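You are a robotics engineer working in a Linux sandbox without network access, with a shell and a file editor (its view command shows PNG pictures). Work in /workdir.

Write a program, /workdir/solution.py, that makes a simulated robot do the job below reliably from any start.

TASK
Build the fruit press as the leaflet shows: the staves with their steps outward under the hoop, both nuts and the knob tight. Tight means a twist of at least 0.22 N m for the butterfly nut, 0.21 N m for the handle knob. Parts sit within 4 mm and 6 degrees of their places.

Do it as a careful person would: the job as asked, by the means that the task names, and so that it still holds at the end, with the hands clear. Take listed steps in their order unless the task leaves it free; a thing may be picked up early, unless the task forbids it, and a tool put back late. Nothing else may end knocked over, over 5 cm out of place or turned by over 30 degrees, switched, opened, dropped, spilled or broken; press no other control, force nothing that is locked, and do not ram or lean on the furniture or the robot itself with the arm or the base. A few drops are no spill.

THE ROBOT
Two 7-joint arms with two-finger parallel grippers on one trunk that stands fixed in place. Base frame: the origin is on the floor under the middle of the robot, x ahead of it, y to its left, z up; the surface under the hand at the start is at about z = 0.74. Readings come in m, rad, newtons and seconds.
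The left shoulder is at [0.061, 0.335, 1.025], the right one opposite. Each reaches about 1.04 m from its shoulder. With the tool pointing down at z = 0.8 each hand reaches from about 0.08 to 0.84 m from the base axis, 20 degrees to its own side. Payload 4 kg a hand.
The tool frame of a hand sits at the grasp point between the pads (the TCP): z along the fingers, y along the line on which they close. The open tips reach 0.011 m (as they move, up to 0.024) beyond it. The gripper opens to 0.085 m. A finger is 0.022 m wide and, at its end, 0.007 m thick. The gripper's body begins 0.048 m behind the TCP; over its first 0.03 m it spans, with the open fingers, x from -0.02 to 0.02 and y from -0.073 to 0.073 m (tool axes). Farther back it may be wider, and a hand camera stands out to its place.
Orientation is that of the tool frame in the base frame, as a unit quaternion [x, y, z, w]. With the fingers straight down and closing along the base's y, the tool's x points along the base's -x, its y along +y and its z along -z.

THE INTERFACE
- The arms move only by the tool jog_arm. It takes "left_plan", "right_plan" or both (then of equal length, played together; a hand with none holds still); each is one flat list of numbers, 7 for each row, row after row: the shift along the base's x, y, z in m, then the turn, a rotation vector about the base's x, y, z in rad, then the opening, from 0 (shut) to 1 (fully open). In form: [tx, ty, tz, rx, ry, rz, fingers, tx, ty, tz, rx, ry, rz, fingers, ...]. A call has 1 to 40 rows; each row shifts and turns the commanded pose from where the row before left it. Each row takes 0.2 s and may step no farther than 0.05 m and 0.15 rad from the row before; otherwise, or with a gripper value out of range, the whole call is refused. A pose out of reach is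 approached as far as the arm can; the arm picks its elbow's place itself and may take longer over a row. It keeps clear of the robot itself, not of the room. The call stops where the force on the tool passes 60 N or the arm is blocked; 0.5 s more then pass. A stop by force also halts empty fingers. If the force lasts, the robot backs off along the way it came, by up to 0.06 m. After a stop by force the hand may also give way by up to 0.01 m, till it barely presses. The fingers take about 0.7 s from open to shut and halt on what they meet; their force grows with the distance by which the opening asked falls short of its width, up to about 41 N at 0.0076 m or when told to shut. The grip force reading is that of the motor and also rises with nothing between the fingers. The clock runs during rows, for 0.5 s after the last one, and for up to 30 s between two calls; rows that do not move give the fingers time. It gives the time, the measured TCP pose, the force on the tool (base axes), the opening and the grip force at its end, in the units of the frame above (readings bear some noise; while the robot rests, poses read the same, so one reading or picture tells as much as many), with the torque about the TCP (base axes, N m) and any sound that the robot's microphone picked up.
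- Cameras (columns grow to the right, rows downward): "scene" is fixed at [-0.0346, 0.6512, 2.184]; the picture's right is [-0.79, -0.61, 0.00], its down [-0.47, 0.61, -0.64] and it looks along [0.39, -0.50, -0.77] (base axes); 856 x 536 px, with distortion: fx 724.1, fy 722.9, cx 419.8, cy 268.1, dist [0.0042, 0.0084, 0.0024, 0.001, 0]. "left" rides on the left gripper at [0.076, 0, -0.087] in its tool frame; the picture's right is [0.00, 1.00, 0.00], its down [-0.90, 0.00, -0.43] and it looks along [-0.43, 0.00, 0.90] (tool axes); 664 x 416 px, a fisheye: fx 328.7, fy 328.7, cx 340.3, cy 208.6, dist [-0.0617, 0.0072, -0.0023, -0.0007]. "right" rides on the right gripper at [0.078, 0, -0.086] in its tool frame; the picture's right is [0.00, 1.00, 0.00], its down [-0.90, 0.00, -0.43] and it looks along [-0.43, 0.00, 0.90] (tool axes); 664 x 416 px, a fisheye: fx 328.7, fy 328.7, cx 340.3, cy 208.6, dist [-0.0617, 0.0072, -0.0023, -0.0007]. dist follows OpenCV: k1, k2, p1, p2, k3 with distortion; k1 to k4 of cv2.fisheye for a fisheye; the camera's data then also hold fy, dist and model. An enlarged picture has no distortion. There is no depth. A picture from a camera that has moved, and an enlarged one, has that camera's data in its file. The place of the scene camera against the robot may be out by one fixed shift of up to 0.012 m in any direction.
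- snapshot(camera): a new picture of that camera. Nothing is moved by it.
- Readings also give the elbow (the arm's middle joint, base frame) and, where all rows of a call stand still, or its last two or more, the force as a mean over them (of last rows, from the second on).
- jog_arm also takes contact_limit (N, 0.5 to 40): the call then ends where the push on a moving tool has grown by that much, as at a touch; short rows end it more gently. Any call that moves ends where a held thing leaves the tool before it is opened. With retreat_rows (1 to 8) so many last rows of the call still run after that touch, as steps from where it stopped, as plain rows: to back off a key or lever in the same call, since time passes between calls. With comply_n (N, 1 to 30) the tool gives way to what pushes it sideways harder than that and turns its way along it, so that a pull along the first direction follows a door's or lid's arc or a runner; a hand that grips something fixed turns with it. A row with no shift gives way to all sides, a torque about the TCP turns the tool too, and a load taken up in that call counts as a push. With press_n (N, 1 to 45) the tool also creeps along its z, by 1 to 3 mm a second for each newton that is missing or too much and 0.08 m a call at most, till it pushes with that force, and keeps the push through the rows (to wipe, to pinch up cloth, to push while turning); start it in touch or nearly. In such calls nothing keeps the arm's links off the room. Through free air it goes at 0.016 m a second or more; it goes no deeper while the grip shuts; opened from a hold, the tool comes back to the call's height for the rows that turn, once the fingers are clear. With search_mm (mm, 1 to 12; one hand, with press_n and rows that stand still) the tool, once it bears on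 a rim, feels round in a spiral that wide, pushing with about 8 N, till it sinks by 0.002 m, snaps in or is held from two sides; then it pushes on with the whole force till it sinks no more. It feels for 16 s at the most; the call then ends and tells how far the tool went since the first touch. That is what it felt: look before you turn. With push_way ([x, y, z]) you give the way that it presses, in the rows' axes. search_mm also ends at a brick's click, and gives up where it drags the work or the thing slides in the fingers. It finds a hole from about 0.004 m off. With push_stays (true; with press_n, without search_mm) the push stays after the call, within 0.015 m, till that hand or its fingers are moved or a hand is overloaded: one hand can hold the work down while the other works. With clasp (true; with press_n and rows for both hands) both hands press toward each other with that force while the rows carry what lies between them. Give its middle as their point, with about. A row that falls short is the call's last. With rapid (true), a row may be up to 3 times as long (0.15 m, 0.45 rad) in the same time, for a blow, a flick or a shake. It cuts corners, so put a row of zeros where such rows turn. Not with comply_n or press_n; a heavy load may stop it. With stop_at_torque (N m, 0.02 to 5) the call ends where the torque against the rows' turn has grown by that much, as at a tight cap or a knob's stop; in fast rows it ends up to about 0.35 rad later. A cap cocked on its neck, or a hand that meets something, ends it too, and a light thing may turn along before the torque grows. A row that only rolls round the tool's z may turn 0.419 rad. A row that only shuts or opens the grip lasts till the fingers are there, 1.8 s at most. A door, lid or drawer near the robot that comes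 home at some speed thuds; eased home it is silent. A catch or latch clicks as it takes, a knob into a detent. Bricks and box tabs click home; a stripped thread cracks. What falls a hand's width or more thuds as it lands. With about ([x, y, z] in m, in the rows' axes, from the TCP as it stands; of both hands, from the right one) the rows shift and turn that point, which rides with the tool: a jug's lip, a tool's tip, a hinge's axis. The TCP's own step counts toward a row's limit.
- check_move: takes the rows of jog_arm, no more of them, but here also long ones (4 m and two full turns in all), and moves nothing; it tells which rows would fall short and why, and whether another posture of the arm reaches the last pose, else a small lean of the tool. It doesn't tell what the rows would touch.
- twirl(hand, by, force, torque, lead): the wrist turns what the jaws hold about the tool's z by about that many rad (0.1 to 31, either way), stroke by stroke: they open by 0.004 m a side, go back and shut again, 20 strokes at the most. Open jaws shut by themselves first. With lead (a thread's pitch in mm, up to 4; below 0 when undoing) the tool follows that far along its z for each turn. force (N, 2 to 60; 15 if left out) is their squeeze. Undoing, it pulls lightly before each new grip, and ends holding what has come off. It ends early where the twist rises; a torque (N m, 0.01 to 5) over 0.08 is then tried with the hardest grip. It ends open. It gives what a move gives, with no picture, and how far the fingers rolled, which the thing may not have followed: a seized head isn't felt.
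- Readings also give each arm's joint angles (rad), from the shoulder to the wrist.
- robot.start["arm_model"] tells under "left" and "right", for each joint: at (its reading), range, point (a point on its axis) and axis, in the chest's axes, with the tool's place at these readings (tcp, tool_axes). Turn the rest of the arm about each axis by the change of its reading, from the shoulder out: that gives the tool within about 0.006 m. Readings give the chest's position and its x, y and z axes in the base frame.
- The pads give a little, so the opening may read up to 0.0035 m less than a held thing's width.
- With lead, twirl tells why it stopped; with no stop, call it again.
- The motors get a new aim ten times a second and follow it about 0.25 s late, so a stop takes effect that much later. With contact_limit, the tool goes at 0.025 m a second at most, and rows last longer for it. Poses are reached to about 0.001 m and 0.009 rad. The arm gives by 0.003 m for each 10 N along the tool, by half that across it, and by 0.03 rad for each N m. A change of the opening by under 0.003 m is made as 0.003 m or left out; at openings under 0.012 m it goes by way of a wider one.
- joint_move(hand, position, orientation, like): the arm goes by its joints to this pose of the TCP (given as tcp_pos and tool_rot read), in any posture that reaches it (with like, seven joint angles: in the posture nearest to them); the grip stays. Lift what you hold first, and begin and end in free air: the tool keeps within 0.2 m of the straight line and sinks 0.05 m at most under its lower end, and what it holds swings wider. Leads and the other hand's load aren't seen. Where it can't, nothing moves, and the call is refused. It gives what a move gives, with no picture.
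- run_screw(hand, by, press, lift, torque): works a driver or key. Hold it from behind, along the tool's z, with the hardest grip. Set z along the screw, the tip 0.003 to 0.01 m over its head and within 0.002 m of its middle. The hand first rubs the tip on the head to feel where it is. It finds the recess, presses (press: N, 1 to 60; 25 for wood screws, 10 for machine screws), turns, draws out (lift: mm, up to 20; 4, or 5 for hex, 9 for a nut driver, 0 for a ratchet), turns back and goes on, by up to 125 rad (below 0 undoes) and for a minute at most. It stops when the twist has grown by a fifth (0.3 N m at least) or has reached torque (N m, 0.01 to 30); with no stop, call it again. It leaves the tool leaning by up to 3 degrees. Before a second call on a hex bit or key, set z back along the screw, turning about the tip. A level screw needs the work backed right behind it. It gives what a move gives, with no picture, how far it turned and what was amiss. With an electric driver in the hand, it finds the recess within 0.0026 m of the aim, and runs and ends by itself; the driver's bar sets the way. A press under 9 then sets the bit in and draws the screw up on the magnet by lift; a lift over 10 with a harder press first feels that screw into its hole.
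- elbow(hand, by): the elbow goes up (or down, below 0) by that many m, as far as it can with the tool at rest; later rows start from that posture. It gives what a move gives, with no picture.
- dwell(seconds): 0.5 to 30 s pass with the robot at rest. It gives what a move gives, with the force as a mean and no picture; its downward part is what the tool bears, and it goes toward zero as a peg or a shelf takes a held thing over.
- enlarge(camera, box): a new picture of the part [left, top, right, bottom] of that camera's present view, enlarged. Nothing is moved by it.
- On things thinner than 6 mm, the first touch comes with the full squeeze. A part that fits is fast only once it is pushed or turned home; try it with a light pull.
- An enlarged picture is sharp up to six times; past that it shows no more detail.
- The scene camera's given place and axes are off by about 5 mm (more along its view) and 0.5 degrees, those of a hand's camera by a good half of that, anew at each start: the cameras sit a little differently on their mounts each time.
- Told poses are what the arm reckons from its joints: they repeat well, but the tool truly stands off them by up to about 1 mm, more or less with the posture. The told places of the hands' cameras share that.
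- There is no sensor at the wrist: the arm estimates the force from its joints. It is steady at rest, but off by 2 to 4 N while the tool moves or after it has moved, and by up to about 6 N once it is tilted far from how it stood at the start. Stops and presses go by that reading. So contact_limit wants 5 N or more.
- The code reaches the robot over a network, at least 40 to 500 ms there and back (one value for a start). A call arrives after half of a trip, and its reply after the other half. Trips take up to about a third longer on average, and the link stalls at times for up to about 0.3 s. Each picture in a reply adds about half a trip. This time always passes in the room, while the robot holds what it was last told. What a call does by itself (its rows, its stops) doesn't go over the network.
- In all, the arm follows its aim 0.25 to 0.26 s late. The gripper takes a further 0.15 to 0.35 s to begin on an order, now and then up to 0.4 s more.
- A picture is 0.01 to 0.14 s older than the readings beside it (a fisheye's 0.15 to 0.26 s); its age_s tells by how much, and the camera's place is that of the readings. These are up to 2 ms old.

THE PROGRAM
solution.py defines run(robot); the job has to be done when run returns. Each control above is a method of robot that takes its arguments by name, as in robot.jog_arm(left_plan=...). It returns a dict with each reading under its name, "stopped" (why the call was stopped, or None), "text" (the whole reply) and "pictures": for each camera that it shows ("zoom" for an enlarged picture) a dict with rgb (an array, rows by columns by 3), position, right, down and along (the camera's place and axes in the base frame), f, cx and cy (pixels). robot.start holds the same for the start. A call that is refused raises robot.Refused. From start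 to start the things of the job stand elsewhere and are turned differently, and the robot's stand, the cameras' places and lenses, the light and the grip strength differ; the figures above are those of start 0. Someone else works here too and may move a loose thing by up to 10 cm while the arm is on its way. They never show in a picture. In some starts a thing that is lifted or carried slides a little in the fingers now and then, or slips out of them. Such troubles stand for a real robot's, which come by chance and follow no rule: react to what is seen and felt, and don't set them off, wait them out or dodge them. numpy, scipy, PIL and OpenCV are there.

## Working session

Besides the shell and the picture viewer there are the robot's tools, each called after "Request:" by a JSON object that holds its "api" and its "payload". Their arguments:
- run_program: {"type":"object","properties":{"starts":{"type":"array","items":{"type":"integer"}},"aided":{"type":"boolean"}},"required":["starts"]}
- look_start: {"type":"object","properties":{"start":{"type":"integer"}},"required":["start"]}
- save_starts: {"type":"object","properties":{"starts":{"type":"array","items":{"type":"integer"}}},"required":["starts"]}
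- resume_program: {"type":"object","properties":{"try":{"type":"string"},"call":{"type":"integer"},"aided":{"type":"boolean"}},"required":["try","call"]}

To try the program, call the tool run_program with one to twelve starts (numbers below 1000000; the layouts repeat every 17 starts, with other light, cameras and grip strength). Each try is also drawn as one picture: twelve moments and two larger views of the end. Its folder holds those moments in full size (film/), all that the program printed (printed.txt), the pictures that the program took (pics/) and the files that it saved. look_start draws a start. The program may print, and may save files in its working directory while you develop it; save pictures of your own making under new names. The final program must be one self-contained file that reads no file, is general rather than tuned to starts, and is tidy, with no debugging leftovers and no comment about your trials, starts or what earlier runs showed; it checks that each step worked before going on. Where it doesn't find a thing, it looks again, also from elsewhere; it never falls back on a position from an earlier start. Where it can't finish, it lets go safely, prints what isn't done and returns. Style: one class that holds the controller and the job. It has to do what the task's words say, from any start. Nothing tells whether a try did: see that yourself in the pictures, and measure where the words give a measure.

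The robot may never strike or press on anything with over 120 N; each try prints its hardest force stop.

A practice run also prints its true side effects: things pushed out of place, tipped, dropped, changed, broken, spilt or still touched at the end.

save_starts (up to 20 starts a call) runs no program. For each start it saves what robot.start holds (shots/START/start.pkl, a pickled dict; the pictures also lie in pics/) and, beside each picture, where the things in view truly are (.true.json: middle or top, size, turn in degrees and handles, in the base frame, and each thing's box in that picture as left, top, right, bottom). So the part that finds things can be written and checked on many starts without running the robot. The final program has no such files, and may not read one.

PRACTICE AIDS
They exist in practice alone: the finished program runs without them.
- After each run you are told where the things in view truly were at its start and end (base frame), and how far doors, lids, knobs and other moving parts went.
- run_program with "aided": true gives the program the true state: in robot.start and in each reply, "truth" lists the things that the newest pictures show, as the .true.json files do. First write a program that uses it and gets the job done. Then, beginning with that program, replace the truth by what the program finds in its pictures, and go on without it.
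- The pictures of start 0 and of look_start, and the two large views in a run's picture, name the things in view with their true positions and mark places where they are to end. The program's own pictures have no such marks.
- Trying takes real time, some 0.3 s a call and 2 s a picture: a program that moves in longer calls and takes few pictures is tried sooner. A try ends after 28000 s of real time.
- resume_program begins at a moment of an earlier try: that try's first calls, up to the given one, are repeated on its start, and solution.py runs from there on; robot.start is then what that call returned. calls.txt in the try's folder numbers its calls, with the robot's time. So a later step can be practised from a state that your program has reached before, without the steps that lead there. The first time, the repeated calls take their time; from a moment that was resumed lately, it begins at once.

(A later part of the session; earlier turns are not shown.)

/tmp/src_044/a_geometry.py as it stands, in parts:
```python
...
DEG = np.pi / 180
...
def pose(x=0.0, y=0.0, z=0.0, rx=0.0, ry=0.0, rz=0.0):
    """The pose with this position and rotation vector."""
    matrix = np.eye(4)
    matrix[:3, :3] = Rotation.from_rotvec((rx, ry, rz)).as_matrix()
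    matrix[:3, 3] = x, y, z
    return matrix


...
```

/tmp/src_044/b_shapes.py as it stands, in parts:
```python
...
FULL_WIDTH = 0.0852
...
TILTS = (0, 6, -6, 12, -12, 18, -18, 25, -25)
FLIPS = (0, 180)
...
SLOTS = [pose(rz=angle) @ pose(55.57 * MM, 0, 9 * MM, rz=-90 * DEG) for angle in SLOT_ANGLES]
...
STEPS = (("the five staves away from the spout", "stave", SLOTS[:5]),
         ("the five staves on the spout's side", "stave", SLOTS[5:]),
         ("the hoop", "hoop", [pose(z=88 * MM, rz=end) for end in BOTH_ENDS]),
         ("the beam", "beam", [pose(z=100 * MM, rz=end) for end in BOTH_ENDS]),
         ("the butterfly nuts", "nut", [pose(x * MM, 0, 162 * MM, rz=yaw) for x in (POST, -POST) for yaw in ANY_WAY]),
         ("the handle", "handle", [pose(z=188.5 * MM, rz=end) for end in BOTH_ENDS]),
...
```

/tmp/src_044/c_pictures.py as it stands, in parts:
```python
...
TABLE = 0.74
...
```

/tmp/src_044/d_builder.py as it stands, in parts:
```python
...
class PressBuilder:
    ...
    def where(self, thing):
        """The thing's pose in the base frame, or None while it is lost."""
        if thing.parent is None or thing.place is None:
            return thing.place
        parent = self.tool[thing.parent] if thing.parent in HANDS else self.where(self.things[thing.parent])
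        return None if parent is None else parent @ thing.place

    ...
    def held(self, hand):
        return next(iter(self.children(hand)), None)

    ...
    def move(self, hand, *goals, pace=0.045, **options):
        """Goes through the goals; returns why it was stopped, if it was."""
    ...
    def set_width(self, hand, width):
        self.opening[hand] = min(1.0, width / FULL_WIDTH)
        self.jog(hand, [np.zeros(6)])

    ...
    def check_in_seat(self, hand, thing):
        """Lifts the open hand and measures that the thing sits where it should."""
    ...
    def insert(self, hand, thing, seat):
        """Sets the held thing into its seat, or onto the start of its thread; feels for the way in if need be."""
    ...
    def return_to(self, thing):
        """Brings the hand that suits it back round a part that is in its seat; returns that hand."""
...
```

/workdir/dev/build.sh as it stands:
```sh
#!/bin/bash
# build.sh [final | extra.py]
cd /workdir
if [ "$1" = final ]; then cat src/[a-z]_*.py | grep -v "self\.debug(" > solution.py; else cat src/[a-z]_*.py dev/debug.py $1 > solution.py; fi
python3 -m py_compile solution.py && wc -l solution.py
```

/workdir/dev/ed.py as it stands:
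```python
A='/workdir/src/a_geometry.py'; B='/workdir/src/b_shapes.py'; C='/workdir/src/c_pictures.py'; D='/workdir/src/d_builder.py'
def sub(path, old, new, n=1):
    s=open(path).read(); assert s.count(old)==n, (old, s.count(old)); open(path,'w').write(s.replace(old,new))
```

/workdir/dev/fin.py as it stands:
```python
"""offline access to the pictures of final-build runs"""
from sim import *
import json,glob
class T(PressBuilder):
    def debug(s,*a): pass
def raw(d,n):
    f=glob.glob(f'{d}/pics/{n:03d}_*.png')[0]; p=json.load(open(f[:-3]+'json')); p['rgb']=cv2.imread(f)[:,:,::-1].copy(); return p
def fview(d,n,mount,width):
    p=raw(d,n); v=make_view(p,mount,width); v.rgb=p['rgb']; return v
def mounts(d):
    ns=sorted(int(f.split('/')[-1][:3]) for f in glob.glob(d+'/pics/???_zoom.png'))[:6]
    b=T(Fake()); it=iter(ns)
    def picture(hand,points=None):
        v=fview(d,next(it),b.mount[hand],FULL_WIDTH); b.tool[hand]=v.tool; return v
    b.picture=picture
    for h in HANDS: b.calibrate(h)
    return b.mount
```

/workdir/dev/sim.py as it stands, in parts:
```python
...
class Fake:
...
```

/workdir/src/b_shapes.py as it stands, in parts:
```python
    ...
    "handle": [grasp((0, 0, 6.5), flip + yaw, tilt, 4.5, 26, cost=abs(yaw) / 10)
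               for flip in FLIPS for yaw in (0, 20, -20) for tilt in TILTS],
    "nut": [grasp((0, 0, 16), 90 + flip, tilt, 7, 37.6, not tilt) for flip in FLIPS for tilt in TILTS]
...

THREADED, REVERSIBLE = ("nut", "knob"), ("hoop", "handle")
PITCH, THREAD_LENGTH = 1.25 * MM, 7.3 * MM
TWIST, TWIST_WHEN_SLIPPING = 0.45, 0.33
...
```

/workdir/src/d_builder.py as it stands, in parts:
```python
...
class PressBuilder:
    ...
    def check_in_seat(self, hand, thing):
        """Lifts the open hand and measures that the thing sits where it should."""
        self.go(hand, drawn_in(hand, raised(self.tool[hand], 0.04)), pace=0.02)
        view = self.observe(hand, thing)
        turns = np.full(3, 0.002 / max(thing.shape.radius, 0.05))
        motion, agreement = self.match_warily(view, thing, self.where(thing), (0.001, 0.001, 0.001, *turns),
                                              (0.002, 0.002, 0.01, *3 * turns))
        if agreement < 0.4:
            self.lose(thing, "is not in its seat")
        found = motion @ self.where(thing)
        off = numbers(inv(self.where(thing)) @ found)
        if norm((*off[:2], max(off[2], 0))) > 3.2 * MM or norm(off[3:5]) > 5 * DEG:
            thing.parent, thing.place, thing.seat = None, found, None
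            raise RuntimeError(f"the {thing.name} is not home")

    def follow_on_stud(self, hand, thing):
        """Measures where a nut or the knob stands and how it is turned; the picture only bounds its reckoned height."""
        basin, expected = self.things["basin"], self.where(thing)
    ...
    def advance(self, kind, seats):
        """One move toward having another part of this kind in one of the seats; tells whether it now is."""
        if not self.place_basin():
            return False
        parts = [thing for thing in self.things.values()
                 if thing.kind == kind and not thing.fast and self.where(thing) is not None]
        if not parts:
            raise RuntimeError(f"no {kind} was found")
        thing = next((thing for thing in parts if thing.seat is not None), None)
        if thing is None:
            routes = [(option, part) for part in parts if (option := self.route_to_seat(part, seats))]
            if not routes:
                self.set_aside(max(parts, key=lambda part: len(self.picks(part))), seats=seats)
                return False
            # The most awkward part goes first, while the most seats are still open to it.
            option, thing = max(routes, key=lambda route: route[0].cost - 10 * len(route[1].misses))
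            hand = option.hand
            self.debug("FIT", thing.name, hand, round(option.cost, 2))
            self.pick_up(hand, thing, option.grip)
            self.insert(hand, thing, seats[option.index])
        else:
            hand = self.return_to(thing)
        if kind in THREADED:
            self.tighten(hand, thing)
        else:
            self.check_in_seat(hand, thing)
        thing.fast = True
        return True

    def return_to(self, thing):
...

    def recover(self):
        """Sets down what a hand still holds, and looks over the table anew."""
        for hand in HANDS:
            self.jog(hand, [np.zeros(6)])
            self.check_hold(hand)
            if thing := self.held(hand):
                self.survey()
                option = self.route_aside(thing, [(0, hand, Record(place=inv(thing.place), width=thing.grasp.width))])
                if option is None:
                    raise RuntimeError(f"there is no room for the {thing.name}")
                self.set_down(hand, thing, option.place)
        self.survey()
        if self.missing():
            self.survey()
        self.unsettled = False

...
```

View /tmp/a.png

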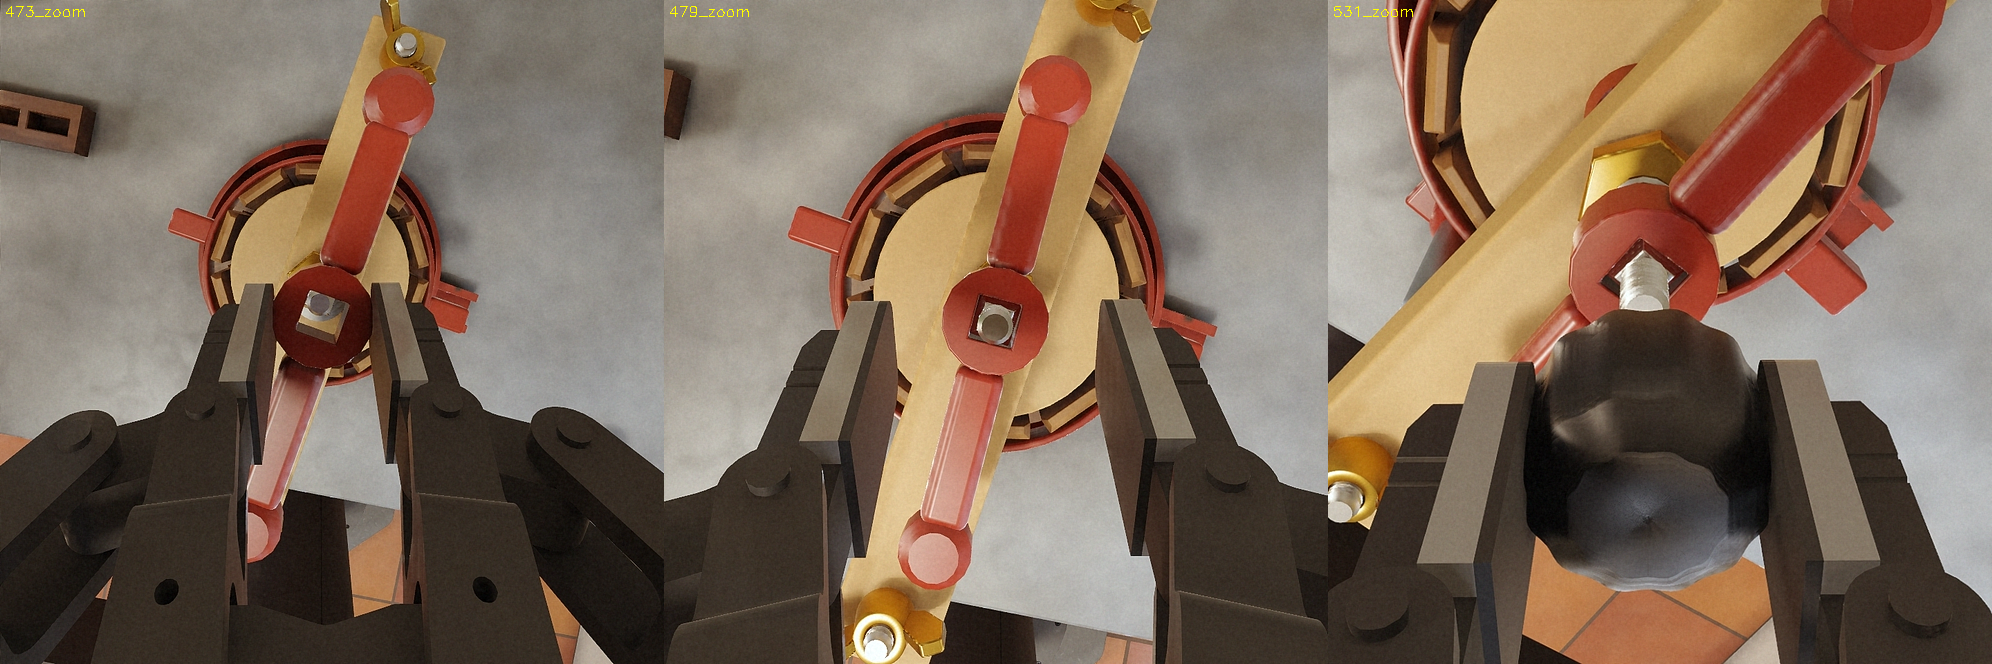

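```bash
cd /workdir/dev; cat > /tmp/e.py <<'E'
import sys; sys.path.insert(0,'/workdir/dev')
from ed import *
sub(B, '''for flip in FLIPS for yaw in (0, 20, -20) for tilt in TILTS],''','''for flip in FLIPS for yaw in (0, 22.5, -22.5) for tilt in TILTS],''')
sub(B, '''THREADED, REVERSIBLE = ("nut", "knob"), ("hoop", "handle")
''','''THREADED = ("nut", "knob")
REVERSIBLE = SWIVELLING = ("hoop", "handle")
''')
sub(D, '''        """Lifts the open hand and measures that the thing sits where it should."""''',
'''        """Lifts the open hand and measures that the thing sits where it should; returns how far it is turned there."""''')
sub(D, '''            raise RuntimeError(f"the {thing.name} is not home")
''','''            raise RuntimeError(f"the {thing.name} is not home")
        self.debug("seat", thing.name, round(agreement, 2), np.round(off * 1000, 1))
        return off[5]
''')
sub(D, '''        else:
            self.check_in_seat(hand, thing)
        thing.fast = True
''','''        elif abs(turn := self.check_in_seat(hand, thing)) > 3 * DEG and kind in SWIVELLING:
            self.straighten(thing, turn)
        thing.fast = True
''')
sub(D, '''    def recover(self):
''','''    def straighten(self, thing, turn):
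        """Turns a part that has swivelled in its seat back into line."""
        thing.place = thing.seat @ pose(rz=turn)
        try:
            hand = self.return_to(thing)
            held_as = inv(self.where(thing)) @ self.tool[hand]
        finally:
            thing.place = thing.seat
        wide = self.opening[hand] * FULL_WIDTH
        self.set_width(hand, 0)
        self.move(hand, self.where(thing) @ held_as, pace=0.004)
        self.set_width(hand, wide)
        self.check_in_seat(hand, thing)

    def recover(self):
''')
E
python3 /tmp/e.py; cat debug.py; cat > m.py <<'E'
from fin import *
d='/workdir/runs/044_start89'
M=mounts(d)
b=T(Fake()); b.mount=M
ba=b.things['basin']; ba.place=pose(.502,.059,TABLE,rz=-8.6*DEG)
for k in range(10): t=b.things[f'stave {k+1}']; t.parent='basin'; t.place=SLOTS[k]
for n,s in (('hoop',STEPS[2][2][0]),('beam',STEPS[3][2][0]),('handle',STEPS[5][2][0])): t=b.things[n]; t.parent='basin'; t.place=t.seat=s
v=fview(d,479,M['right'],0.038); b.tool['right']=v.tool
b.go=lambda *a,**k:None; b.picture=lambda *a:v; b.debug=print
print(b.check_in_seat('right',b.things['handle'])/DEG)
E
python3 m.py
```

```text
# ======================================================================== dev only
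import pickle, traceback, time as _time
_Base = PressBuilder
def _log(*a):
    with open("log.txt", "a") as f: print(*a, file=f)
class PressBuilder(_Base):
    n = 0; calls = 0; SAVE = True
    def debug(self, *a): _log("   ", *a)
    def call(self, control, **k):
        t0 = _time.time(); r = _Base.call(self, control, **k); self.calls += 1; self.spent = getattr(self, 'spent', {}); self.spent[control] = round(self.spent.get(control, 0) + _time.time() - t0, 1)
        if control not in ("enlarge", "snapshot"):
            h = k.get("hand") or ("left" if "left_plan" in k else "right")
            o = {a: b for a, b in k.items() if not a.endswith("_plan") and a != "hand"}
            _log(f"#{self.calls} t{r['time']:.0f} {control[:5]} {h[0]} n{len(k.get(h + '_plan', [])) // 7}", o or "", r[h + "_tcp_pos"], "F", r[h + "_contact_force"], *(["M", r[h + "_moment"]] if getattr(self, "moments", 0) else []), "w", r[h + "_width"], "q", " ".join(f"{q:.1f}" for q in r[h + "_joint angles"]), "el", round(r[h + "_elbow"][2], 2), ("STOP " + r["stopped"].replace("the force on the tool changed by as much as", "limit")[8:90]) if r["stopped"] else "")
            if control != "jog_arm" or "search_mm" in k: _log("      TEXT", " | ".join(l for l in r["text"].split("\n") if not l.startswith(("left_", "right_", "chest", "time"))))
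        else: self._pic = list(r["pictures"].values())[-1] if control == "snapshot" else r["pictures"]["zoom"]
        self.last = r
        try:
            st = {a: b for a, b in self.__dict__.items() if a in ("opening", "mount", "table_edge", "surveys")}; st["tabletop"] = None
            st["things"] = {n: {a: b for a, b in t.__dict__.items() if a not in ("shape", "views")} for n, t in self.things.items()}
            self.states = getattr(self, "states", {}); self.states[self.calls] = pickle.dumps(st)
        except Exception as e: _log("state", e)
        return r
    def picture(self, hand, points=None):
        v = _Base.picture(self, hand, points); self.n += 1; v.n = self.n; v.rgb = self._pic["rgb"]; v.im = None
        d = {a: b for a, b in self._pic.items() if a != "rgb"}; d.update(width=v.width, mount=self.mount[hand], hand=hand, call=self.calls, things={n: (t.parent, t.place, self.where(t)) for n, t in self.things.items()})
        pickle.dump(d, open(f"v{v.n:03d}.pkl", "wb")); cv2.imwrite(f"v{v.n:03d}.jpg", v.rgb[:, :, ::-1], [1, 95])
        return v
    def match(self, views, things, frame, limits, *a, **k):
        m, ag = _Base.match(self, views, things, frame, limits, *a, **k)
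        if views[0].fisheye is None and not getattr(self, "quiet", 0):
            for v in views[:1]:
                if v.im is None: v.im = np.ascontiguousarray(v.rgb[:, :, ::-1])
                pts = visible_edges(v, [(s, m @ p) for s, p in self.bodies(things)], self.bodies(self.others(things)) + [(gripper_model(v.width, False), v.tool)])[0]
                for u in project(v, pts): cv2.circle(v.im, tuple(np.round(u * 16).astype(int)), 12, (255, 255, 0) if things[0].parent else (0, 255, 0), -1, cv2.LINE_AA, 4)
                cv2.imwrite(f"o{v.n:03d}.jpg", v.im, [1, 88])
            _log(f"    v{v.n} fit {things[0].name}+{len(things) - 1} ag {ag:.2f} n {len(pts)} d", np.round(numbers(inv(frame) @ m @ frame) * 1000, 1))
        return m, ag
    def survey(self, *a, **k):
        _Base.survey(self, *a, **k)
        _log("SURVEY edge", round(self.table_edge, 3), {t.name: None if t.place is None else np.round(numbers(t.place), 3)[[0, 1, 5]].tolist() for t in self.children(None)})
    def search_anyhow(self, views, thing):
        self.quiet = 1; t0 = _time.time(); _log("SEARCH", thing.name, "views", views[0].n, views[-1].n)
        try: _Base.search_anyhow(self, views, thing)
        finally: self.quiet = 0; _log("  took", round(_time.time() - t0))
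    def restore(self, path, call):
        st = pickle.loads(pickle.load(open(path, "rb"))[call]); th = st.pop("things"); self.__dict__.update(st)
        for n, d in th.items(): self.things[n].__dict__.update(d)
def run(robot):
    np.set_printoptions(suppress=True, linewidth=200)
    for h in HANDS:
        if h not in robot.start['pictures']: robot.start['pictures'][h] = robot.snapshot(camera=h)['pictures'][h]
    b = PressBuilder(robot); t0 = _time.time()
    try: MAIN(b)
    except Exception: _log(traceback.format_exc()); print(traceback.format_exc()[-100:])
    _log("real", round(_time.time() - t0), getattr(b, "spent", "")); pickle.dump(getattr(b, "states", {}), open("states.pkl", "wb"))
def MAIN(b): b.run()
seat handle 0.88 [-0.2  0.   0.1  1.8  5.9 77.8]
4.457423978670769
```

```bash
cd /workdir/dev; cat > /tmp/e.py <<'E'
import sys; sys.path.insert(0,'/workdir/dev')
from ed import *
sub(D, '''        try:
            hand = self.return_to(thing)
            held_as = inv(self.where(thing)) @ self.tool[hand]
        finally:
            thing.place = thing.seat
        wide = self.opening[hand] * FULL_WIDTH
        self.set_width(hand, 0)
        self.move(hand, self.where(thing) @ held_as, pace=0.004)
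        self.set_width(hand, wide)
''','''        hand = self.return_to(thing)
        axis, wide = self.where(thing), self.opening[hand] * FULL_WIDTH
        self.set_width(hand, 0)
        self.move(hand, axis @ pose(rz=-turn) @ inv(axis) @ self.tool[hand], pace=0.004)
        self.set_width(hand, wide)
        thing.place = thing.seat
''')
E
python3 /tmp/e.py; cat > twist.py <<'E'
_Dev = PressBuilder
class PressBuilder(_Dev):
    def release(self, hand, parent):
        t = self.held(hand)
        if parent == "basin" and t.kind in SWIVELLING and not getattr(t, "twisted", 0):
            t.twisted = 1
            k = int(abs(self.robot.start["left_tcp_pos"][0]) * 1e4) + len(t.name) // 2
            turn = (6.5 if t.kind == "handle" else 5) * DEG * (1 if k % 2 else -1)
            axis = self.where(t); self.debug("TWIST", t.name, round(turn / DEG, 1))
            self.move(hand, axis @ pose(rz=turn) @ inv(axis) @ self.tool[hand], pace=0.004)
        _Dev.release(self, hand, parent)
E
cd ..; dev/build.sh dev/twist.py; awk 'length>120' src/*.py | grep -v "self.debug"
```

```text
1799 solution.py
```

Request:
{"api": "run_program", "payload": {"starts": [124,125,126,127,128,129,130,131]}}

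```text
start 124: the program ran to its end; ended at 1457 s after 462 calls; force stops 0; side effects: none; picture: runs/045_start124/film.png
truly, at the start (base frame, m): press basin middle [0.514, 0.08, 0.829], turned 177.0 degrees; stave middle [0.576, 0.418, 0.796], turned 93.0 degrees; stave middle [0.577, 0.382, 0.796], turned 93.0 degrees; stave middle [0.579, 0.346, 0.796], turned 93.0 degrees; stave middle [0.581, 0.31, 0.796], turned 93.0 degrees; stave middle [0.582, 0.274, 0.796], turned 93.0 degrees; stave middle [0.693, 0.357, 0.796], turned 83.0 degrees; stave middle [0.689, 0.321, 0.796], turned 83.0 degrees; stave middle [0.685, 0.285, 0.796], turned 83.0 degrees; stave middle [0.68, 0.25, 0.796], turned 83.0 degrees; stave middle [0.676, 0.214, 0.796], turned 83.0 degrees; hoop middle [0.424, 0.345, 0.748], turned -43.0 degrees; press beam middle [0.695, -0.204, 0.796], turned -80.0 degrees; press handle middle [0.515, -0.225, 0.746], turned 93.0 degrees; butterfly nut middle [0.41, -0.323, 0.75], turned 52.0 degrees; butterfly nut middle [0.458, -0.134, 0.75], turned 122.0 degrees
truly, at the end (base frame, m): press basin middle [0.514, 0.08, 0.829], turned 177.0 degrees; stave middle [0.509, 0.009, 0.8], turned 176.0 degrees; stave middle [0.542, 0.018, 0.8], turned -147.0 degrees; stave middle [0.566, 0.078, 0.8], turned -75.0 degrees; stave middle [0.547, 0.107, 0.8], turned -39.0 degrees; stave middle [0.564, 0.044, 0.8], turned -111.0 degrees; stave middle [0.477, 0.021, 0.8], turned 140.0 degrees; stave middle [0.459, 0.05, 0.8], turned 105.0 degrees; stave middle [0.461, 0.084, 0.8], turned 69.0 degrees; stave middle [0.483, 0.11, 0.8], turned 33.0 degrees; stave middle [0.516, 0.12, 0.8], turned -3.0 degrees; hoop middle [0.514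, 0.064, 0.837], turned -8.0 degrees; press beam middle [0.512, 0.065, 0.896], turned 177.0 degrees; press handle middle [0.512, 0.065, 0.935], turned -4.0 degrees; butterfly nut middle [0.611, 0.059, 0.912], turned 28.0 degrees; handle knob middle [0.512, 0.065, 0.951], turned 72.0 degrees
The press is built.

start 125: the program ran to its end; ended at 1389 s after 468 calls; force stops 0; side effects: none; picture: runs/045_start125/film.png
truly, at the start (base frame, m): press basin middle [0.652, -0.012, 0.829], turned 166.0 degrees; stave middle [0.638, 0.301, 0.796], turned 86.0 degrees; stave middle [0.636, 0.265, 0.796], turned 86.0 degrees; stave middle [0.633, 0.229, 0.796], turned 86.0 degrees; stave middle [0.63, 0.193, 0.796], turned 86.0 degrees; stave middle [0.628, 0.157, 0.796], turned 86.0 degrees; stave middle [0.765, 0.306, 0.796], turned 82.0 degrees; stave middle [0.76, 0.27, 0.796], turned 82.0 degrees; stave middle [0.755, 0.234, 0.796], turned 82.0 degrees; stave middle [0.75, 0.199, 0.796], turned 82.0 degrees; stave middle [0.745, 0.163, 0.796], turned 82.0 degrees; hoop middle [0.518, 0.277, 0.748], turned -171.0 degrees; press beam middle [0.663, -0.281, 0.796], turned 81.0 degrees; press handle middle [0.465, -0.266, 0.746], turned 77.0 degrees; butterfly nut middle [0.522, -0.195, 0.75], turned -82.0 degrees; butterfly nut middle [0.542, -0.436, 0.75], turned 115.0 degrees
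truly, at the end (base frame, m): press basin middle [0.575, -0.006, 0.829], turned 160.0 degrees; stave middle [0.526, 0.014, 0.8], turned 52.0 degrees; stave middle [0.625, -0.023, 0.8], turned -92.0 degrees; stave middle [0.555, 0.033, 0.8], turned 16.0 degrees; stave middle [0.616, 0.01, 0.8], turned -56.0 degrees; stave middle [0.589, 0.031, 0.8], turned -20.0 degrees; stave middle [0.55, -0.072, 0.8], turned 159.0 degrees; stave middle [0.514, -0.018, 0.8], turned 87.0 degrees; stave middle [0.613, -0.054, 0.8], turned -128.0 degrees; stave middle [0.584, -0.074, 0.8], turned -164.0 degrees; stave middle [0.523, -0.051, 0.8], turned 124.0 degrees; hoop middle [0.569, -0.02, 0.837], turned 155.0 degrees; press beam middle [0.57, -0.021, 0.896], turned -20.0 degrees; press handle middle [0.57, -0.021, 0.935], turned -20.0 degrees; butterfly nut middle [0.661, -0.054, 0.912], turned -95.0 degrees; butterfly nut middle [0.477, 0.014, 0.912], turned 99.0 degrees
The press is built.

start 126: the program ran to its end; ended at 1341 s after 473 calls; force stops 0; side effects: none; picture: runs/045_start126/film.png
truly, at the start (base frame, m): press basin middle [0.577, -0.015, 0.829], turned -93.0 degrees; stave middle [0.62, 0.311, 0.796], turned 95.0 degrees; stave middle [0.622, 0.275, 0.796], turned 95.0 degrees; stave middle [0.625, 0.24, 0.796], turned 95.0 degrees; stave middle [0.628, 0.204, 0.796], turned 95.0 degrees; stave middle [0.631, 0.168, 0.796], turned 95.0 degrees; stave middle [0.72, 0.292, 0.796], turned 81.0 degrees; stave middle [0.714, 0.257, 0.796], turned 81.0 degrees; stave middle [0.708, 0.221, 0.796], turned 81.0 degrees; stave middle [0.703, 0.186, 0.796], turned 81.0 degrees; stave middle [0.697, 0.15, 0.796], turned 81.0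 degrees; hoop middle [0.507, 0.219, 0.748], turned 171.0 degrees; press beam middle [0.751, -0.341, 0.796], turned -77.0 degrees; press handle middle [0.573, -0.223, 0.746], turned -110.0 degrees; butterfly nut middle [0.437, -0.164, 0.75], turned -68.0 degrees; butterfly nut middle [0.564, -0.324, 0.75], turned 166.0 degrees
truly, at the end (base frame, m): press basin middle [0.545, -0.02, 0.829], turned -93.0 degrees; stave middle [0.518, 0.013, 0.8], turned 51.0 degrees; stave middle [0.616, -0.024, 0.8], turned -93.0 degrees; stave middle [0.575, -0.074, 0.8], turned -165.0 degrees; stave middle [0.607, 0.009, 0.8], turned -57.0 degrees; stave middle [0.58, 0.03, 0.8], turned -21.0 degrees; stave middle [0.515, -0.051, 0.8], turned 123.0 degrees; stave middle [0.604, -0.056, 0.8], turned -129.0 degrees; stave middle [0.541, -0.072, 0.8], turned 159.0 degrees; stave middle [0.505, -0.019, 0.8], turned 88.0 degrees; stave middle [0.546, 0.032, 0.8], turned 15.0 degrees; hoop middle [0.561, -0.02, 0.837], turned 92.0 degrees; press beam middle [0.561, -0.022, 0.896], turned -93.0 degrees; press handle middle [0.561, -0.022, 0.935], turned 87.0 degrees; butterfly nut middle [0.565, 0.077, 0.912], turned -152.0 degrees; butterfly nut middle [0.556, -0.119, 0.912], turned 88.0 degrees
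The press is built.

start 127: the program ran to its end; ended at 1380 s after 467 calls; force stops 0; side effects: none; picture: runs/045_start127/film.png
truly, at the start (base frame, m): press basin middle [0.534, -0.129, 0.829], turned -180.0 degrees; stave middle [0.555, 0.18, 0.796], turned 87.0 degrees; stave middle [0.553, 0.144, 0.796], turned 87.0 degrees; stave middle [0.551, 0.108, 0.796], turned 87.0 degrees; stave middle [0.549, 0.072, 0.796], turned 87.0 degrees; stave middle [0.547, 0.036, 0.796], turned 87.0 degrees; stave middle [0.685, 0.168, 0.796], turned 72.0 degrees; stave middle [0.674, 0.134, 0.796], turned 72.0 degrees; stave middle [0.663, 0.1, 0.796], turned 72.0 degrees; stave middle [0.652, 0.065, 0.796], turned 72.0 degrees; stave middle [0.641, 0.031, 0.796], turned 72.0 degrees; hoop middle [0.433, 0.127, 0.748], turned -14.0 degrees; press beam middle [0.626, -0.428, 0.796], turned 71.0 degrees; press handle middle [0.423, -0.305, 0.746], turned -28.0 degrees; butterfly nut middle [0.385, -0.421, 0.75], turned 175.0 degrees; butterfly nut middle [0.483, -0.405, 0.75], turned 86.0 degrees
truly, at the end (base frame, m): press basin middle [0.493, -0.091, 0.829], turned -176.0 degrees; stave middle [0.441, -0.094, 0.8], turned 76.0 degrees; stave middle [0.524, -0.06, 0.8], turned -32.0 degrees; stave middle [0.458, -0.064, 0.8], turned 40.0 degrees; stave middle [0.53, -0.149, 0.8], turned -140.0 degrees; stave middle [0.547, -0.12, 0.8], turned -104.0 degrees; stave middle [0.443, -0.127, 0.8], turned 112.0 degrees; stave middle [0.465, -0.154, 0.8], turned 147.0 degrees; stave middle [0.498, -0.162, 0.8], turned -177.0 degrees; stave middle [0.49, -0.051, 0.8], turned 4.0 degrees; stave middle [0.545, -0.086, 0.8], turned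 -68.0 degrees; hoop middle [0.495, -0.107, 0.837], turned -1.0 degrees; press beam middle [0.493, -0.107, 0.896], turned 4.0 degrees; press handle middle [0.494, -0.107, 0.935], turned 4.0 degrees; butterfly nut middle [0.396, -0.113, 0.912], turned -84.0 degrees; butterfly nut middle [0.592, -0.1, 0.912], turned 80.0 degrees
The press is built.

start 128: the program ran to its end; ended at 1597 s after 591 calls; force stops 0; side effects: none; picture: runs/045_start128/film.png
truly, at the start (base frame, m): press basin middle [0.489, -0.012, 0.829], turned -98.0 degrees; stave middle [0.529, 0.337, 0.796], turned 91.0 degrees; stave middle [0.529, 0.301, 0.796], turned 91.0 degrees; stave middle [0.53, 0.265, 0.796], turned 91.0 degrees; stave middle [0.531, 0.229, 0.796], turned 91.0 degrees; stave middle [0.532, 0.193, 0.796], turned 91.0 degrees; stave middle [0.701, 0.324, 0.796], turned 78.0 degrees; stave middle [0.694, 0.289, 0.796], turned 78.0 degrees; stave middle [0.686, 0.254, 0.796], turned 78.0 degrees; stave middle [0.679, 0.219, 0.796], turned 78.0 degrees; stave middle [0.671, 0.184, 0.796], turned 78.0 degrees; hoop middle [0.413, 0.252, 0.748], turned 169.0 degrees; press beam middle [0.728, -0.322, 0.796], turned -149.0 degrees; press handle middle [0.665, -0.022, 0.746], turned -119.0 degrees; butterfly nut middle [0.481, -0.255, 0.75], turned -37.0 degrees; butterfly nut middle [0.447, -0.197, 0.75], turned -146.0 degrees
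truly, at the end (base frame, m): press basin middle [0.489, -0.012, 0.829], turned -98.0 degrees; stave middle [0.449, -0.006, 0.8], turned 82.0 degrees; stave middle [0.553, 0.011, 0.8], turned -62.0 degrees; stave middle [0.543, -0.053, 0.8], turned -134.0 degrees; stave middle [0.529, 0.035, 0.8], turned -26.0 degrees; stave middle [0.479, -0.064, 0.8], turned 154.0 degrees; stave middle [0.464, 0.024, 0.8], turned 46.0 degrees; stave middle [0.418, -0.096, 0.76], turned -55.0 degrees; stave middle [0.455, -0.04, 0.8], turned 119.0 degrees; stave middle [0.495, 0.04, 0.8], turned 10.0 degrees; hoop middle [0.504, -0.013, 0.837], turned 86.0 degrees; press beam middle [0.504, -0.014, 0.896], turned -99.0 degrees; press handle middle [0.504, -0.014, 0.935], turned -99.0 degrees; butterfly nut middle [0.518, 0.083, 0.912], turned -82.0 degrees; butterfly nut middle [0.49, -0.111, 0.912], turned -173.0 degrees; handle knob middle [0.504, -0.014, 0.951], turned 38.0 degrees
Setback: the stave 4 left the fingers.
Setback: the beam left the fingers.
The press is built.

start 129: the program ran to its end; ended at 1623 s after 553 calls; force stops 0; side effects: none; picture: runs/045_start129/film.png
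truly, at the start (base frame, m): press basin middle [0.636, -0.042, 0.829], turned -42.0 degrees; stave middle [0.575, 0.373, 0.796], turned 90.0 degrees; stave middle [0.575, 0.337, 0.796], turned 90.0 degrees; stave middle [0.575, 0.301, 0.796], turned 90.0 degrees; stave middle [0.575, 0.265, 0.796], turned 90.0 degrees; stave middle [0.574, 0.229, 0.796], turned 90.0 degrees; stave middle [0.744, 0.34, 0.796], turned 65.0 degrees; stave middle [0.729, 0.307, 0.796], turned 65.0 degrees; stave middle [0.714, 0.274, 0.796], turned 65.0 degrees; stave middle [0.699, 0.242, 0.796], turned 65.0 degrees; stave middle [0.683, 0.209, 0.796], turned 65.0 degrees; hoop middle [0.454, 0.349, 0.748], turned 163.0 degrees; press beam middle [0.809, -0.333, 0.796], turned 24.0 degrees; press handle middle [0.65, -0.337, 0.746], turned 94.0 degrees; butterfly nut middle [0.417, -0.047, 0.75], turned 57.0 degrees; butterfly nut middle [0.41, -0.275, 0.75], turned -159.0 degrees
truly, at the end (base frame, m): press basin middle [0.571, -0.008, 0.829], turned -49.0 degrees; stave middle [0.605, -0.049, 0.8], turned -156.0 degrees; stave middle [0.631, -0.026, 0.8], turned -121.0 degrees; stave middle [0.638, 0.007, 0.8], turned -85.0 degrees; stave middle [0.561, 0.053, 0.8], turned 23.0 degrees; stave middle [0.625, 0.039, 0.8], turned -49.0 degrees; stave middle [0.596, 0.056, 0.8], turned -12.0 degrees; stave middle [0.535, 0.031, 0.8], turned 59.0 degrees; stave middle [0.542, -0.035, 0.8], turned 132.0 degrees; stave middle [0.571, -0.052, 0.8], turned 168.0 degrees; stave middle [0.528, -0.003, 0.8], turned 96.0 degrees; hoop middle [0.584, 0.002, 0.837], turned 136.0 degrees; press beam middle [0.584, 0.002, 0.896], turned 131.0 degrees; press handle middle [0.584, 0.002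, 0.935], turned 133.0 degrees; butterfly nut middle [0.648, -0.072, 0.912], turned 88.0 degrees; butterfly nut middle [0.519, 0.076, 0.912], turned -76.0 degrees
Setback: the stave 4 sits askew in the fingers.
Setback: the stave 4 left the fingers.
The press is built.

start 130: the program ran to its end; ended at 4713 s after 2081 calls; force stops 0; side effects: none; picture: runs/045_start130/film.png
truly, at the start (base frame, m): press basin middle [0.627, -0.104, 0.829], turned 94.0 degrees; stave middle [0.567, 0.21, 0.796], turned 93.0 degrees; stave middle [0.569, 0.174, 0.796], turned 93.0 degrees; stave middle [0.57, 0.138, 0.796], turned 93.0 degrees; stave middle [0.572, 0.102, 0.796], turned 93.0 degrees; stave middle [0.574, 0.066, 0.796], turned 93.0 degrees; stave middle [0.689, 0.272, 0.796], turned 73.0 degrees; stave middle [0.678, 0.238, 0.796], turned 73.0 degrees; stave middle [0.668, 0.203, 0.796], turned 73.0 degrees; stave middle [0.658, 0.169, 0.796], turned 73.0 degrees; stave middle [0.648, 0.134, 0.796], turned 73.0 degrees; hoop middle [0.432, 0.207, 0.748], turned -82.0 degrees; press beam middle [0.547, -0.454, 0.796], turned 57.0 degrees; press handle middle [0.423, -0.244, 0.746], turned 88.0 degrees; butterfly nut middle [0.38, -0.148, 0.75], turned 168.0 degrees; butterfly nut middle [0.738, -0.333, 0.75], turned -96.0 degrees
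truly, at the end (base frame, m): press basin middle [0.494, -0.072, 0.829], turned 93.0 degrees; stave middle [0.485, -0.015, 0.818], turned -15.0 degrees; stave middle [0.489, -0.033, 0.797], turned -15.0 degrees; stave middle [0.522, -0.038, 0.8], turned -51.0 degrees; stave middle [0.499, -0.124, 0.8], turned -159.0 degrees; stave middle [0.538, 0.309, 0.791], turned 0.0 degrees; stave middle [0.436, -0.108, 0.8], turned 129.0 degrees; stave middle [0.464, -0.126, 0.8], turned 165.0 degrees; stave middle [0.423, -0.075, 0.8], turned 93.0 degrees; stave middle [0.432, -0.043, 0.8], turned 57.0 degrees; stave middle [0.458, -0.021, 0.8], turned 21.0 degrees; hoop middle [0.432, 0.207, 0.748], turned -82.0 degrees; press beam middle [0.547, -0.454, 0.796], turned 57.0 degrees; press handle middle [0.423, -0.244, 0.746], turned 88.0 degrees; butterfly nut middle [0.38, -0.148, 0.75], turned 168.0 degrees; butterfly nut middle [0.738, -0.333, 0.75], turned -96.0 degrees
Setback: the stave 1 left the fingers.
Setback: the stave 9 is not in its seat.
Setback: the left hand fell short.
Setback: the stave 6 is not in its rack.
Setback: the stave 6 did not go in.
Setback: the stave 10 did not go in.
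Setback: the stave 10 did not go in.
Setback: the stave 10 did not go in.
Setback: the stave 10 did not go in.
Setback: the stave 10 did not go in.
Setback: the stave 10 did not go in.
Setback: the stave 10 did not go in.
Setback: the stave 10 did not go in.
Setback: the stave 10 did not go in.
Not done: the five staves on the spout's side, the hoop, the beam, the butterfly nuts, the handle, the knob.

start 131: the program ran to its end; ended at 1673 s after 567 calls; force stops 0; side effects: none; picture: runs/045_start131/film.png
truly, at the start (base frame, m): press basin middle [0.629, 0.022, 0.829], turned 3.0 degrees; stave middle [0.584, 0.376, 0.796], turned 84.0 degrees; stave middle [0.58, 0.34, 0.796], turned 84.0 degrees; stave middle [0.577, 0.305, 0.796], turned 84.0 degrees; stave middle [0.573, 0.269, 0.796], turned 84.0 degrees; stave middle [0.569, 0.233, 0.796], turned 84.0 degrees; stave middle [0.649, 0.419, 0.796], turned 92.0 degrees; stave middle [0.651, 0.383, 0.796], turned 92.0 degrees; stave middle [0.652, 0.347, 0.796], turned 92.0 degrees; stave middle [0.653, 0.311, 0.796], turned 92.0 degrees; stave middle [0.654, 0.275, 0.796], turned 92.0 degrees; hoop middle [0.422, 0.339, 0.748], turned 134.0 degrees; press beam middle [0.648, -0.247, 0.796], turned -94.0 degrees; press handle middle [0.513, -0.333, 0.746], turned 104.0 degrees; butterfly nut middle [0.405, 0.119, 0.75], turned 96.0 degrees; butterfly nut middle [0.477, -0.138, 0.75], turned -90.0 degrees
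truly, at the end (base frame, m): press basin middle [0.547, -0.024, 0.829], turned -2.0 degrees; stave middle [0.496, 0.011, 0.8], turned 69.0 degrees; stave middle [0.513, -0.052, 0.8], turned 141.0 degrees; stave middle [0.546, -0.064, 0.8], turned 177.0 degrees; stave middle [0.517, 0.038, 0.8], turned 33.0 degrees; stave middle [0.55, 0.047, 0.8], turned -2.0 degrees; stave middle [0.494, -0.024, 0.8], turned 105.0 degrees; stave middle [0.578, -0.055, 0.8], turned -146.0 degrees; stave middle [0.601, 0.006, 0.8], turned -75.0 degrees; stave middle [0.582, 0.035, 0.8], turned -38.0 degrees; stave middle [0.6, -0.028, 0.8], turned -111.0 degrees; hoop middle [0.548, -0.008, 0.837], turned 177.0 degrees; press beam middle [0.548, -0.009, 0.896], turned 178.0 degrees; press handle middle [0.548, -0.009, 0.935], turned 177.0 degrees; butterfly nut middle [0.45, -0.005, 0.912], turned 14.0 degrees; butterfly nut middle [0.646, -0.013, 0.912], turned -93.0 degrees
Setback: the stave 1 sits askew in the fingers.
Setback: the stave 1 is not where it was.
The press is built.
```

```bash
cd /workdir; for d in runs/045_*; do echo $d $(grep -E "CALIB" $d/log.txt | awk '{print $3}'); grep -E "TWIST|seat (hoop|handle)" $d/log.txt | tr -d '\n'; echo; done; grep -n -E "SETBACK|FIT|gap |seat stave|ANYHOW|SEARCH" runs/045_start128/log.txt | cut -c1-170 | head -60
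```

```text
runs/045_start124 1.0 0.98
    TWIST hoop -5.0    seat hoop 0.72 [ -1.    0.4  -1.6   4.9  28.9 -46.2]    TWIST handle 6.5    seat handle 0.82 [-0.2  0.  -0.6 -4.7 16.3 77.6]    seat handle 0.79 [-0.   0.4 -0.1 -1.4  5.  -8. ]
runs/045_start125 1.0 0.99
    TWIST hoop -5.0    seat hoop 0.72 [-0.4  0.5  0.   2.3  1.8 -0. ]    TWIST handle 6.5    seat handle 0.78 [ 0.1 -0.1 -0.6  0.9 10.5 83.5]    seat handle 0.78 [ 0.1 -0.  -0.2  0.5 -0.1 -1. ]
runs/045_start126 0.99 0.98
    TWIST hoop 5.0    seat hoop 0.67 [  0.9   0.1  -2.8   1.8 -26.   48.5]    TWIST handle -6.5    seat handle 0.86 [  0.4  -0.   -0.3   5.8 -10.6 -82.4]    seat handle 0.84 [ 0.5  0.1  0.  -1.3 -3.6 -3.7]
runs/045_start127 0.98 0.98
    TWIST hoop -5.0    seat hoop 0.74 [ -0.7   0.2  -1.9   2.2  24.3 -51.2]    TWIST handle 6.5    seat handle 0.79 [  0.6   0.1  -0.5  -1.4 -13.   80. ]    seat handle 0.8 [ 0.2 -0.  -0.  -1.5 -5.9  0.3]
runs/045_start128 1.0 0.99
    TWIST hoop 5.0    seat hoop 0.7 [  1.8   0.3   0.5   6.3 -17.6   0.9]    TWIST handle -6.5    seat handle 0.83 [ -0.1   0.1  -0.4  -5.1   7.4 -82.8]    seat handle 0.84 [ 0.1 -0.2 -0.2  0.6  4.7 -2.7]
runs/045_start129 0.99 0.98
    TWIST hoop 5.0    seat hoop 0.85 [-0.1 -0.3  0.1 -1.7  0.7  0.3]    TWIST handle -6.5    seat handle 0.86 [  0.5  -0.1  -0.7   2.9  -9.8 -86.2]    seat handle 0.83 [ 0.1 -0.2 -0.2  1.5 -2.3 38. ]
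runs/045_start130 1.0 0.98

runs/045_start131 1.0 1.0
    TWIST hoop -5.0    seat hoop 0.76 [ -0.   -0.5  -2.   -6.5  19.1 -55.7]    seat hoop 0.82 [-0.  -0.3  0.1 -1.6  1.6 -4.1]    TWIST handle 6.5    seat handle 0.75 [  0.8   0.1  -1.  -12.  -12.3  82.4]    seat handle 0.74 [ 0.1 -0.  -0.1 -1.  -4.2 -1.9]
18:    FIT stave 6 left 0.4
41:    gap stave 6 -0.6
47:    seat stave 6 0.8 [-0.  -0.1  0.  -1.3 -5.7 -3.1]
48:    FIT stave 8 left 0.45
72:    gap stave 8 1.5
78:    seat stave 8 0.84 [-0.  -0.1  0.  -1.9 -2.9  1.5]
79:    FIT stave 3 left 0.51
104:    gap stave 3 9.5
107:    gap stave 3 6.0
122:    gap stave 3 6.9
125:    gap stave 3 5.6
131:    seat stave 3 0.63 [ 0.1 -0.   0.  -9.6 12.3  4.1]
132:    FIT stave 7 left 0.56
155:    gap stave 7 1.6
161:    seat stave 7 0.9 [ 0.   0.   0.1 -1.1  3.4  4.2]
162:    FIT stave 9 left 0.56
185:    gap stave 9 1.6
191:    seat stave 9 0.92 [-0.  -0.  -0.  -0.8 -0.9 -2.7]
192:    FIT stave 5 left 0.42
215:    gap stave 5 1.6
221:    seat stave 5 0.8 [ 0.   0.   0.  -2.   6.   4.1]
222:    FIT stave 4 left 0.41
234:    SETBACK the stave 4 left the fingers
249:SEARCH stave 4 views 47 52
255:    ANYHOW stave 4 [0.595 0.044 0.75 ] [0.76 0.6  0.52 0.51 0.48] [0.566 0.08  0.746 1.505 0.528 0.519]
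258:    FIT stave 2 left 0.39
282:    gap stave 2 0.5
288:    seat stave 2 0.86 [ 0.  -0.   0.  -1.4  0.3  4. ]
289:    FIT stave 1 left 0.48
312:    gap stave 1 4.4
318:    seat stave 1 0.9 [-0.   0.1  0.  -0.7 -1.8 -3.3]
319:    FIT stave 10 left 0.51
342:    gap stave 10 1.6
348:    seat stave 10 0.92 [ 0.   0.1  0.  -0.8  1.9  4.4]
370:    FIT stave 4 left 1.83
394:    gap stave 4 1.2
400:    seat stave 4 0.97 [ 0.   0.   0.   0.2 -0.   3.2]
401:    FIT hoop right 0.26
426:    gap hoop 0.7
435:    FIT beam right 2.98
447:    SETBACK the beam left the fingers
460:SEARCH beam views 93 98
464:    ANYHOW beam [ 0.691 -0.346  0.795] [0.88 0.88 0.88 0.87 0.87] [ 0.69  -0.345  0.739  0.    -0.     0.431]
467:    FIT beam right 0.91
493:    gap beam -0.3
500:    FIT nut 2 right 0.17
522:    gap nut 2 6.1
527:    stud gap 7.3 0 0 yaw -2.359
535:    stud gap 4.8 0 0 yaw -2.362
543:    stud gap 2.3 0 0 yaw -2.354
551:    stud gap 1.7 0 0 yaw 0.835
559:    stud gap 1.1 0 0 yaw -2.263
567:    stud gap 0.4 0 0 yaw 0.933
575:    stud gap 0.0 0 0 yaw -2.151
583:    stud gap 0.0 1 0 yaw -2.752
591:    stud gap 0.0 2 0 yaw -2.852
593:    FIT nut 1 left 0.04
618:    gap nut 1 7.5
628:    stud gap 7.3 0 0 yaw 2.352
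636:    stud gap 4.8 0 0 yaw 2.353
```

```bash
cd /workdir; ls; ls runs | tail -30; wc -l src/*
```

```text
__pycache__
dev
pics
runs
shots
solution.py
src
start0
043_start85
043_start86
043_start87
043_start88
043_start89
043_start90
043_start91
043_start92
043_start93
043_start94
044_start118
044_start119
044_start120
044_start121
044_start122
044_start123
044_start89
044_start95
044_start96
044_start97
044_start98
044_start99
045_start124
045_start125
045_start126
045_start127
045_start128
045_start129
045_start130
045_start131
  177 src/a_geometry.py
  289 src/b_shapes.py
  294 src/c_pictures.py
  969 src/d_builder.py
 1729 total
```

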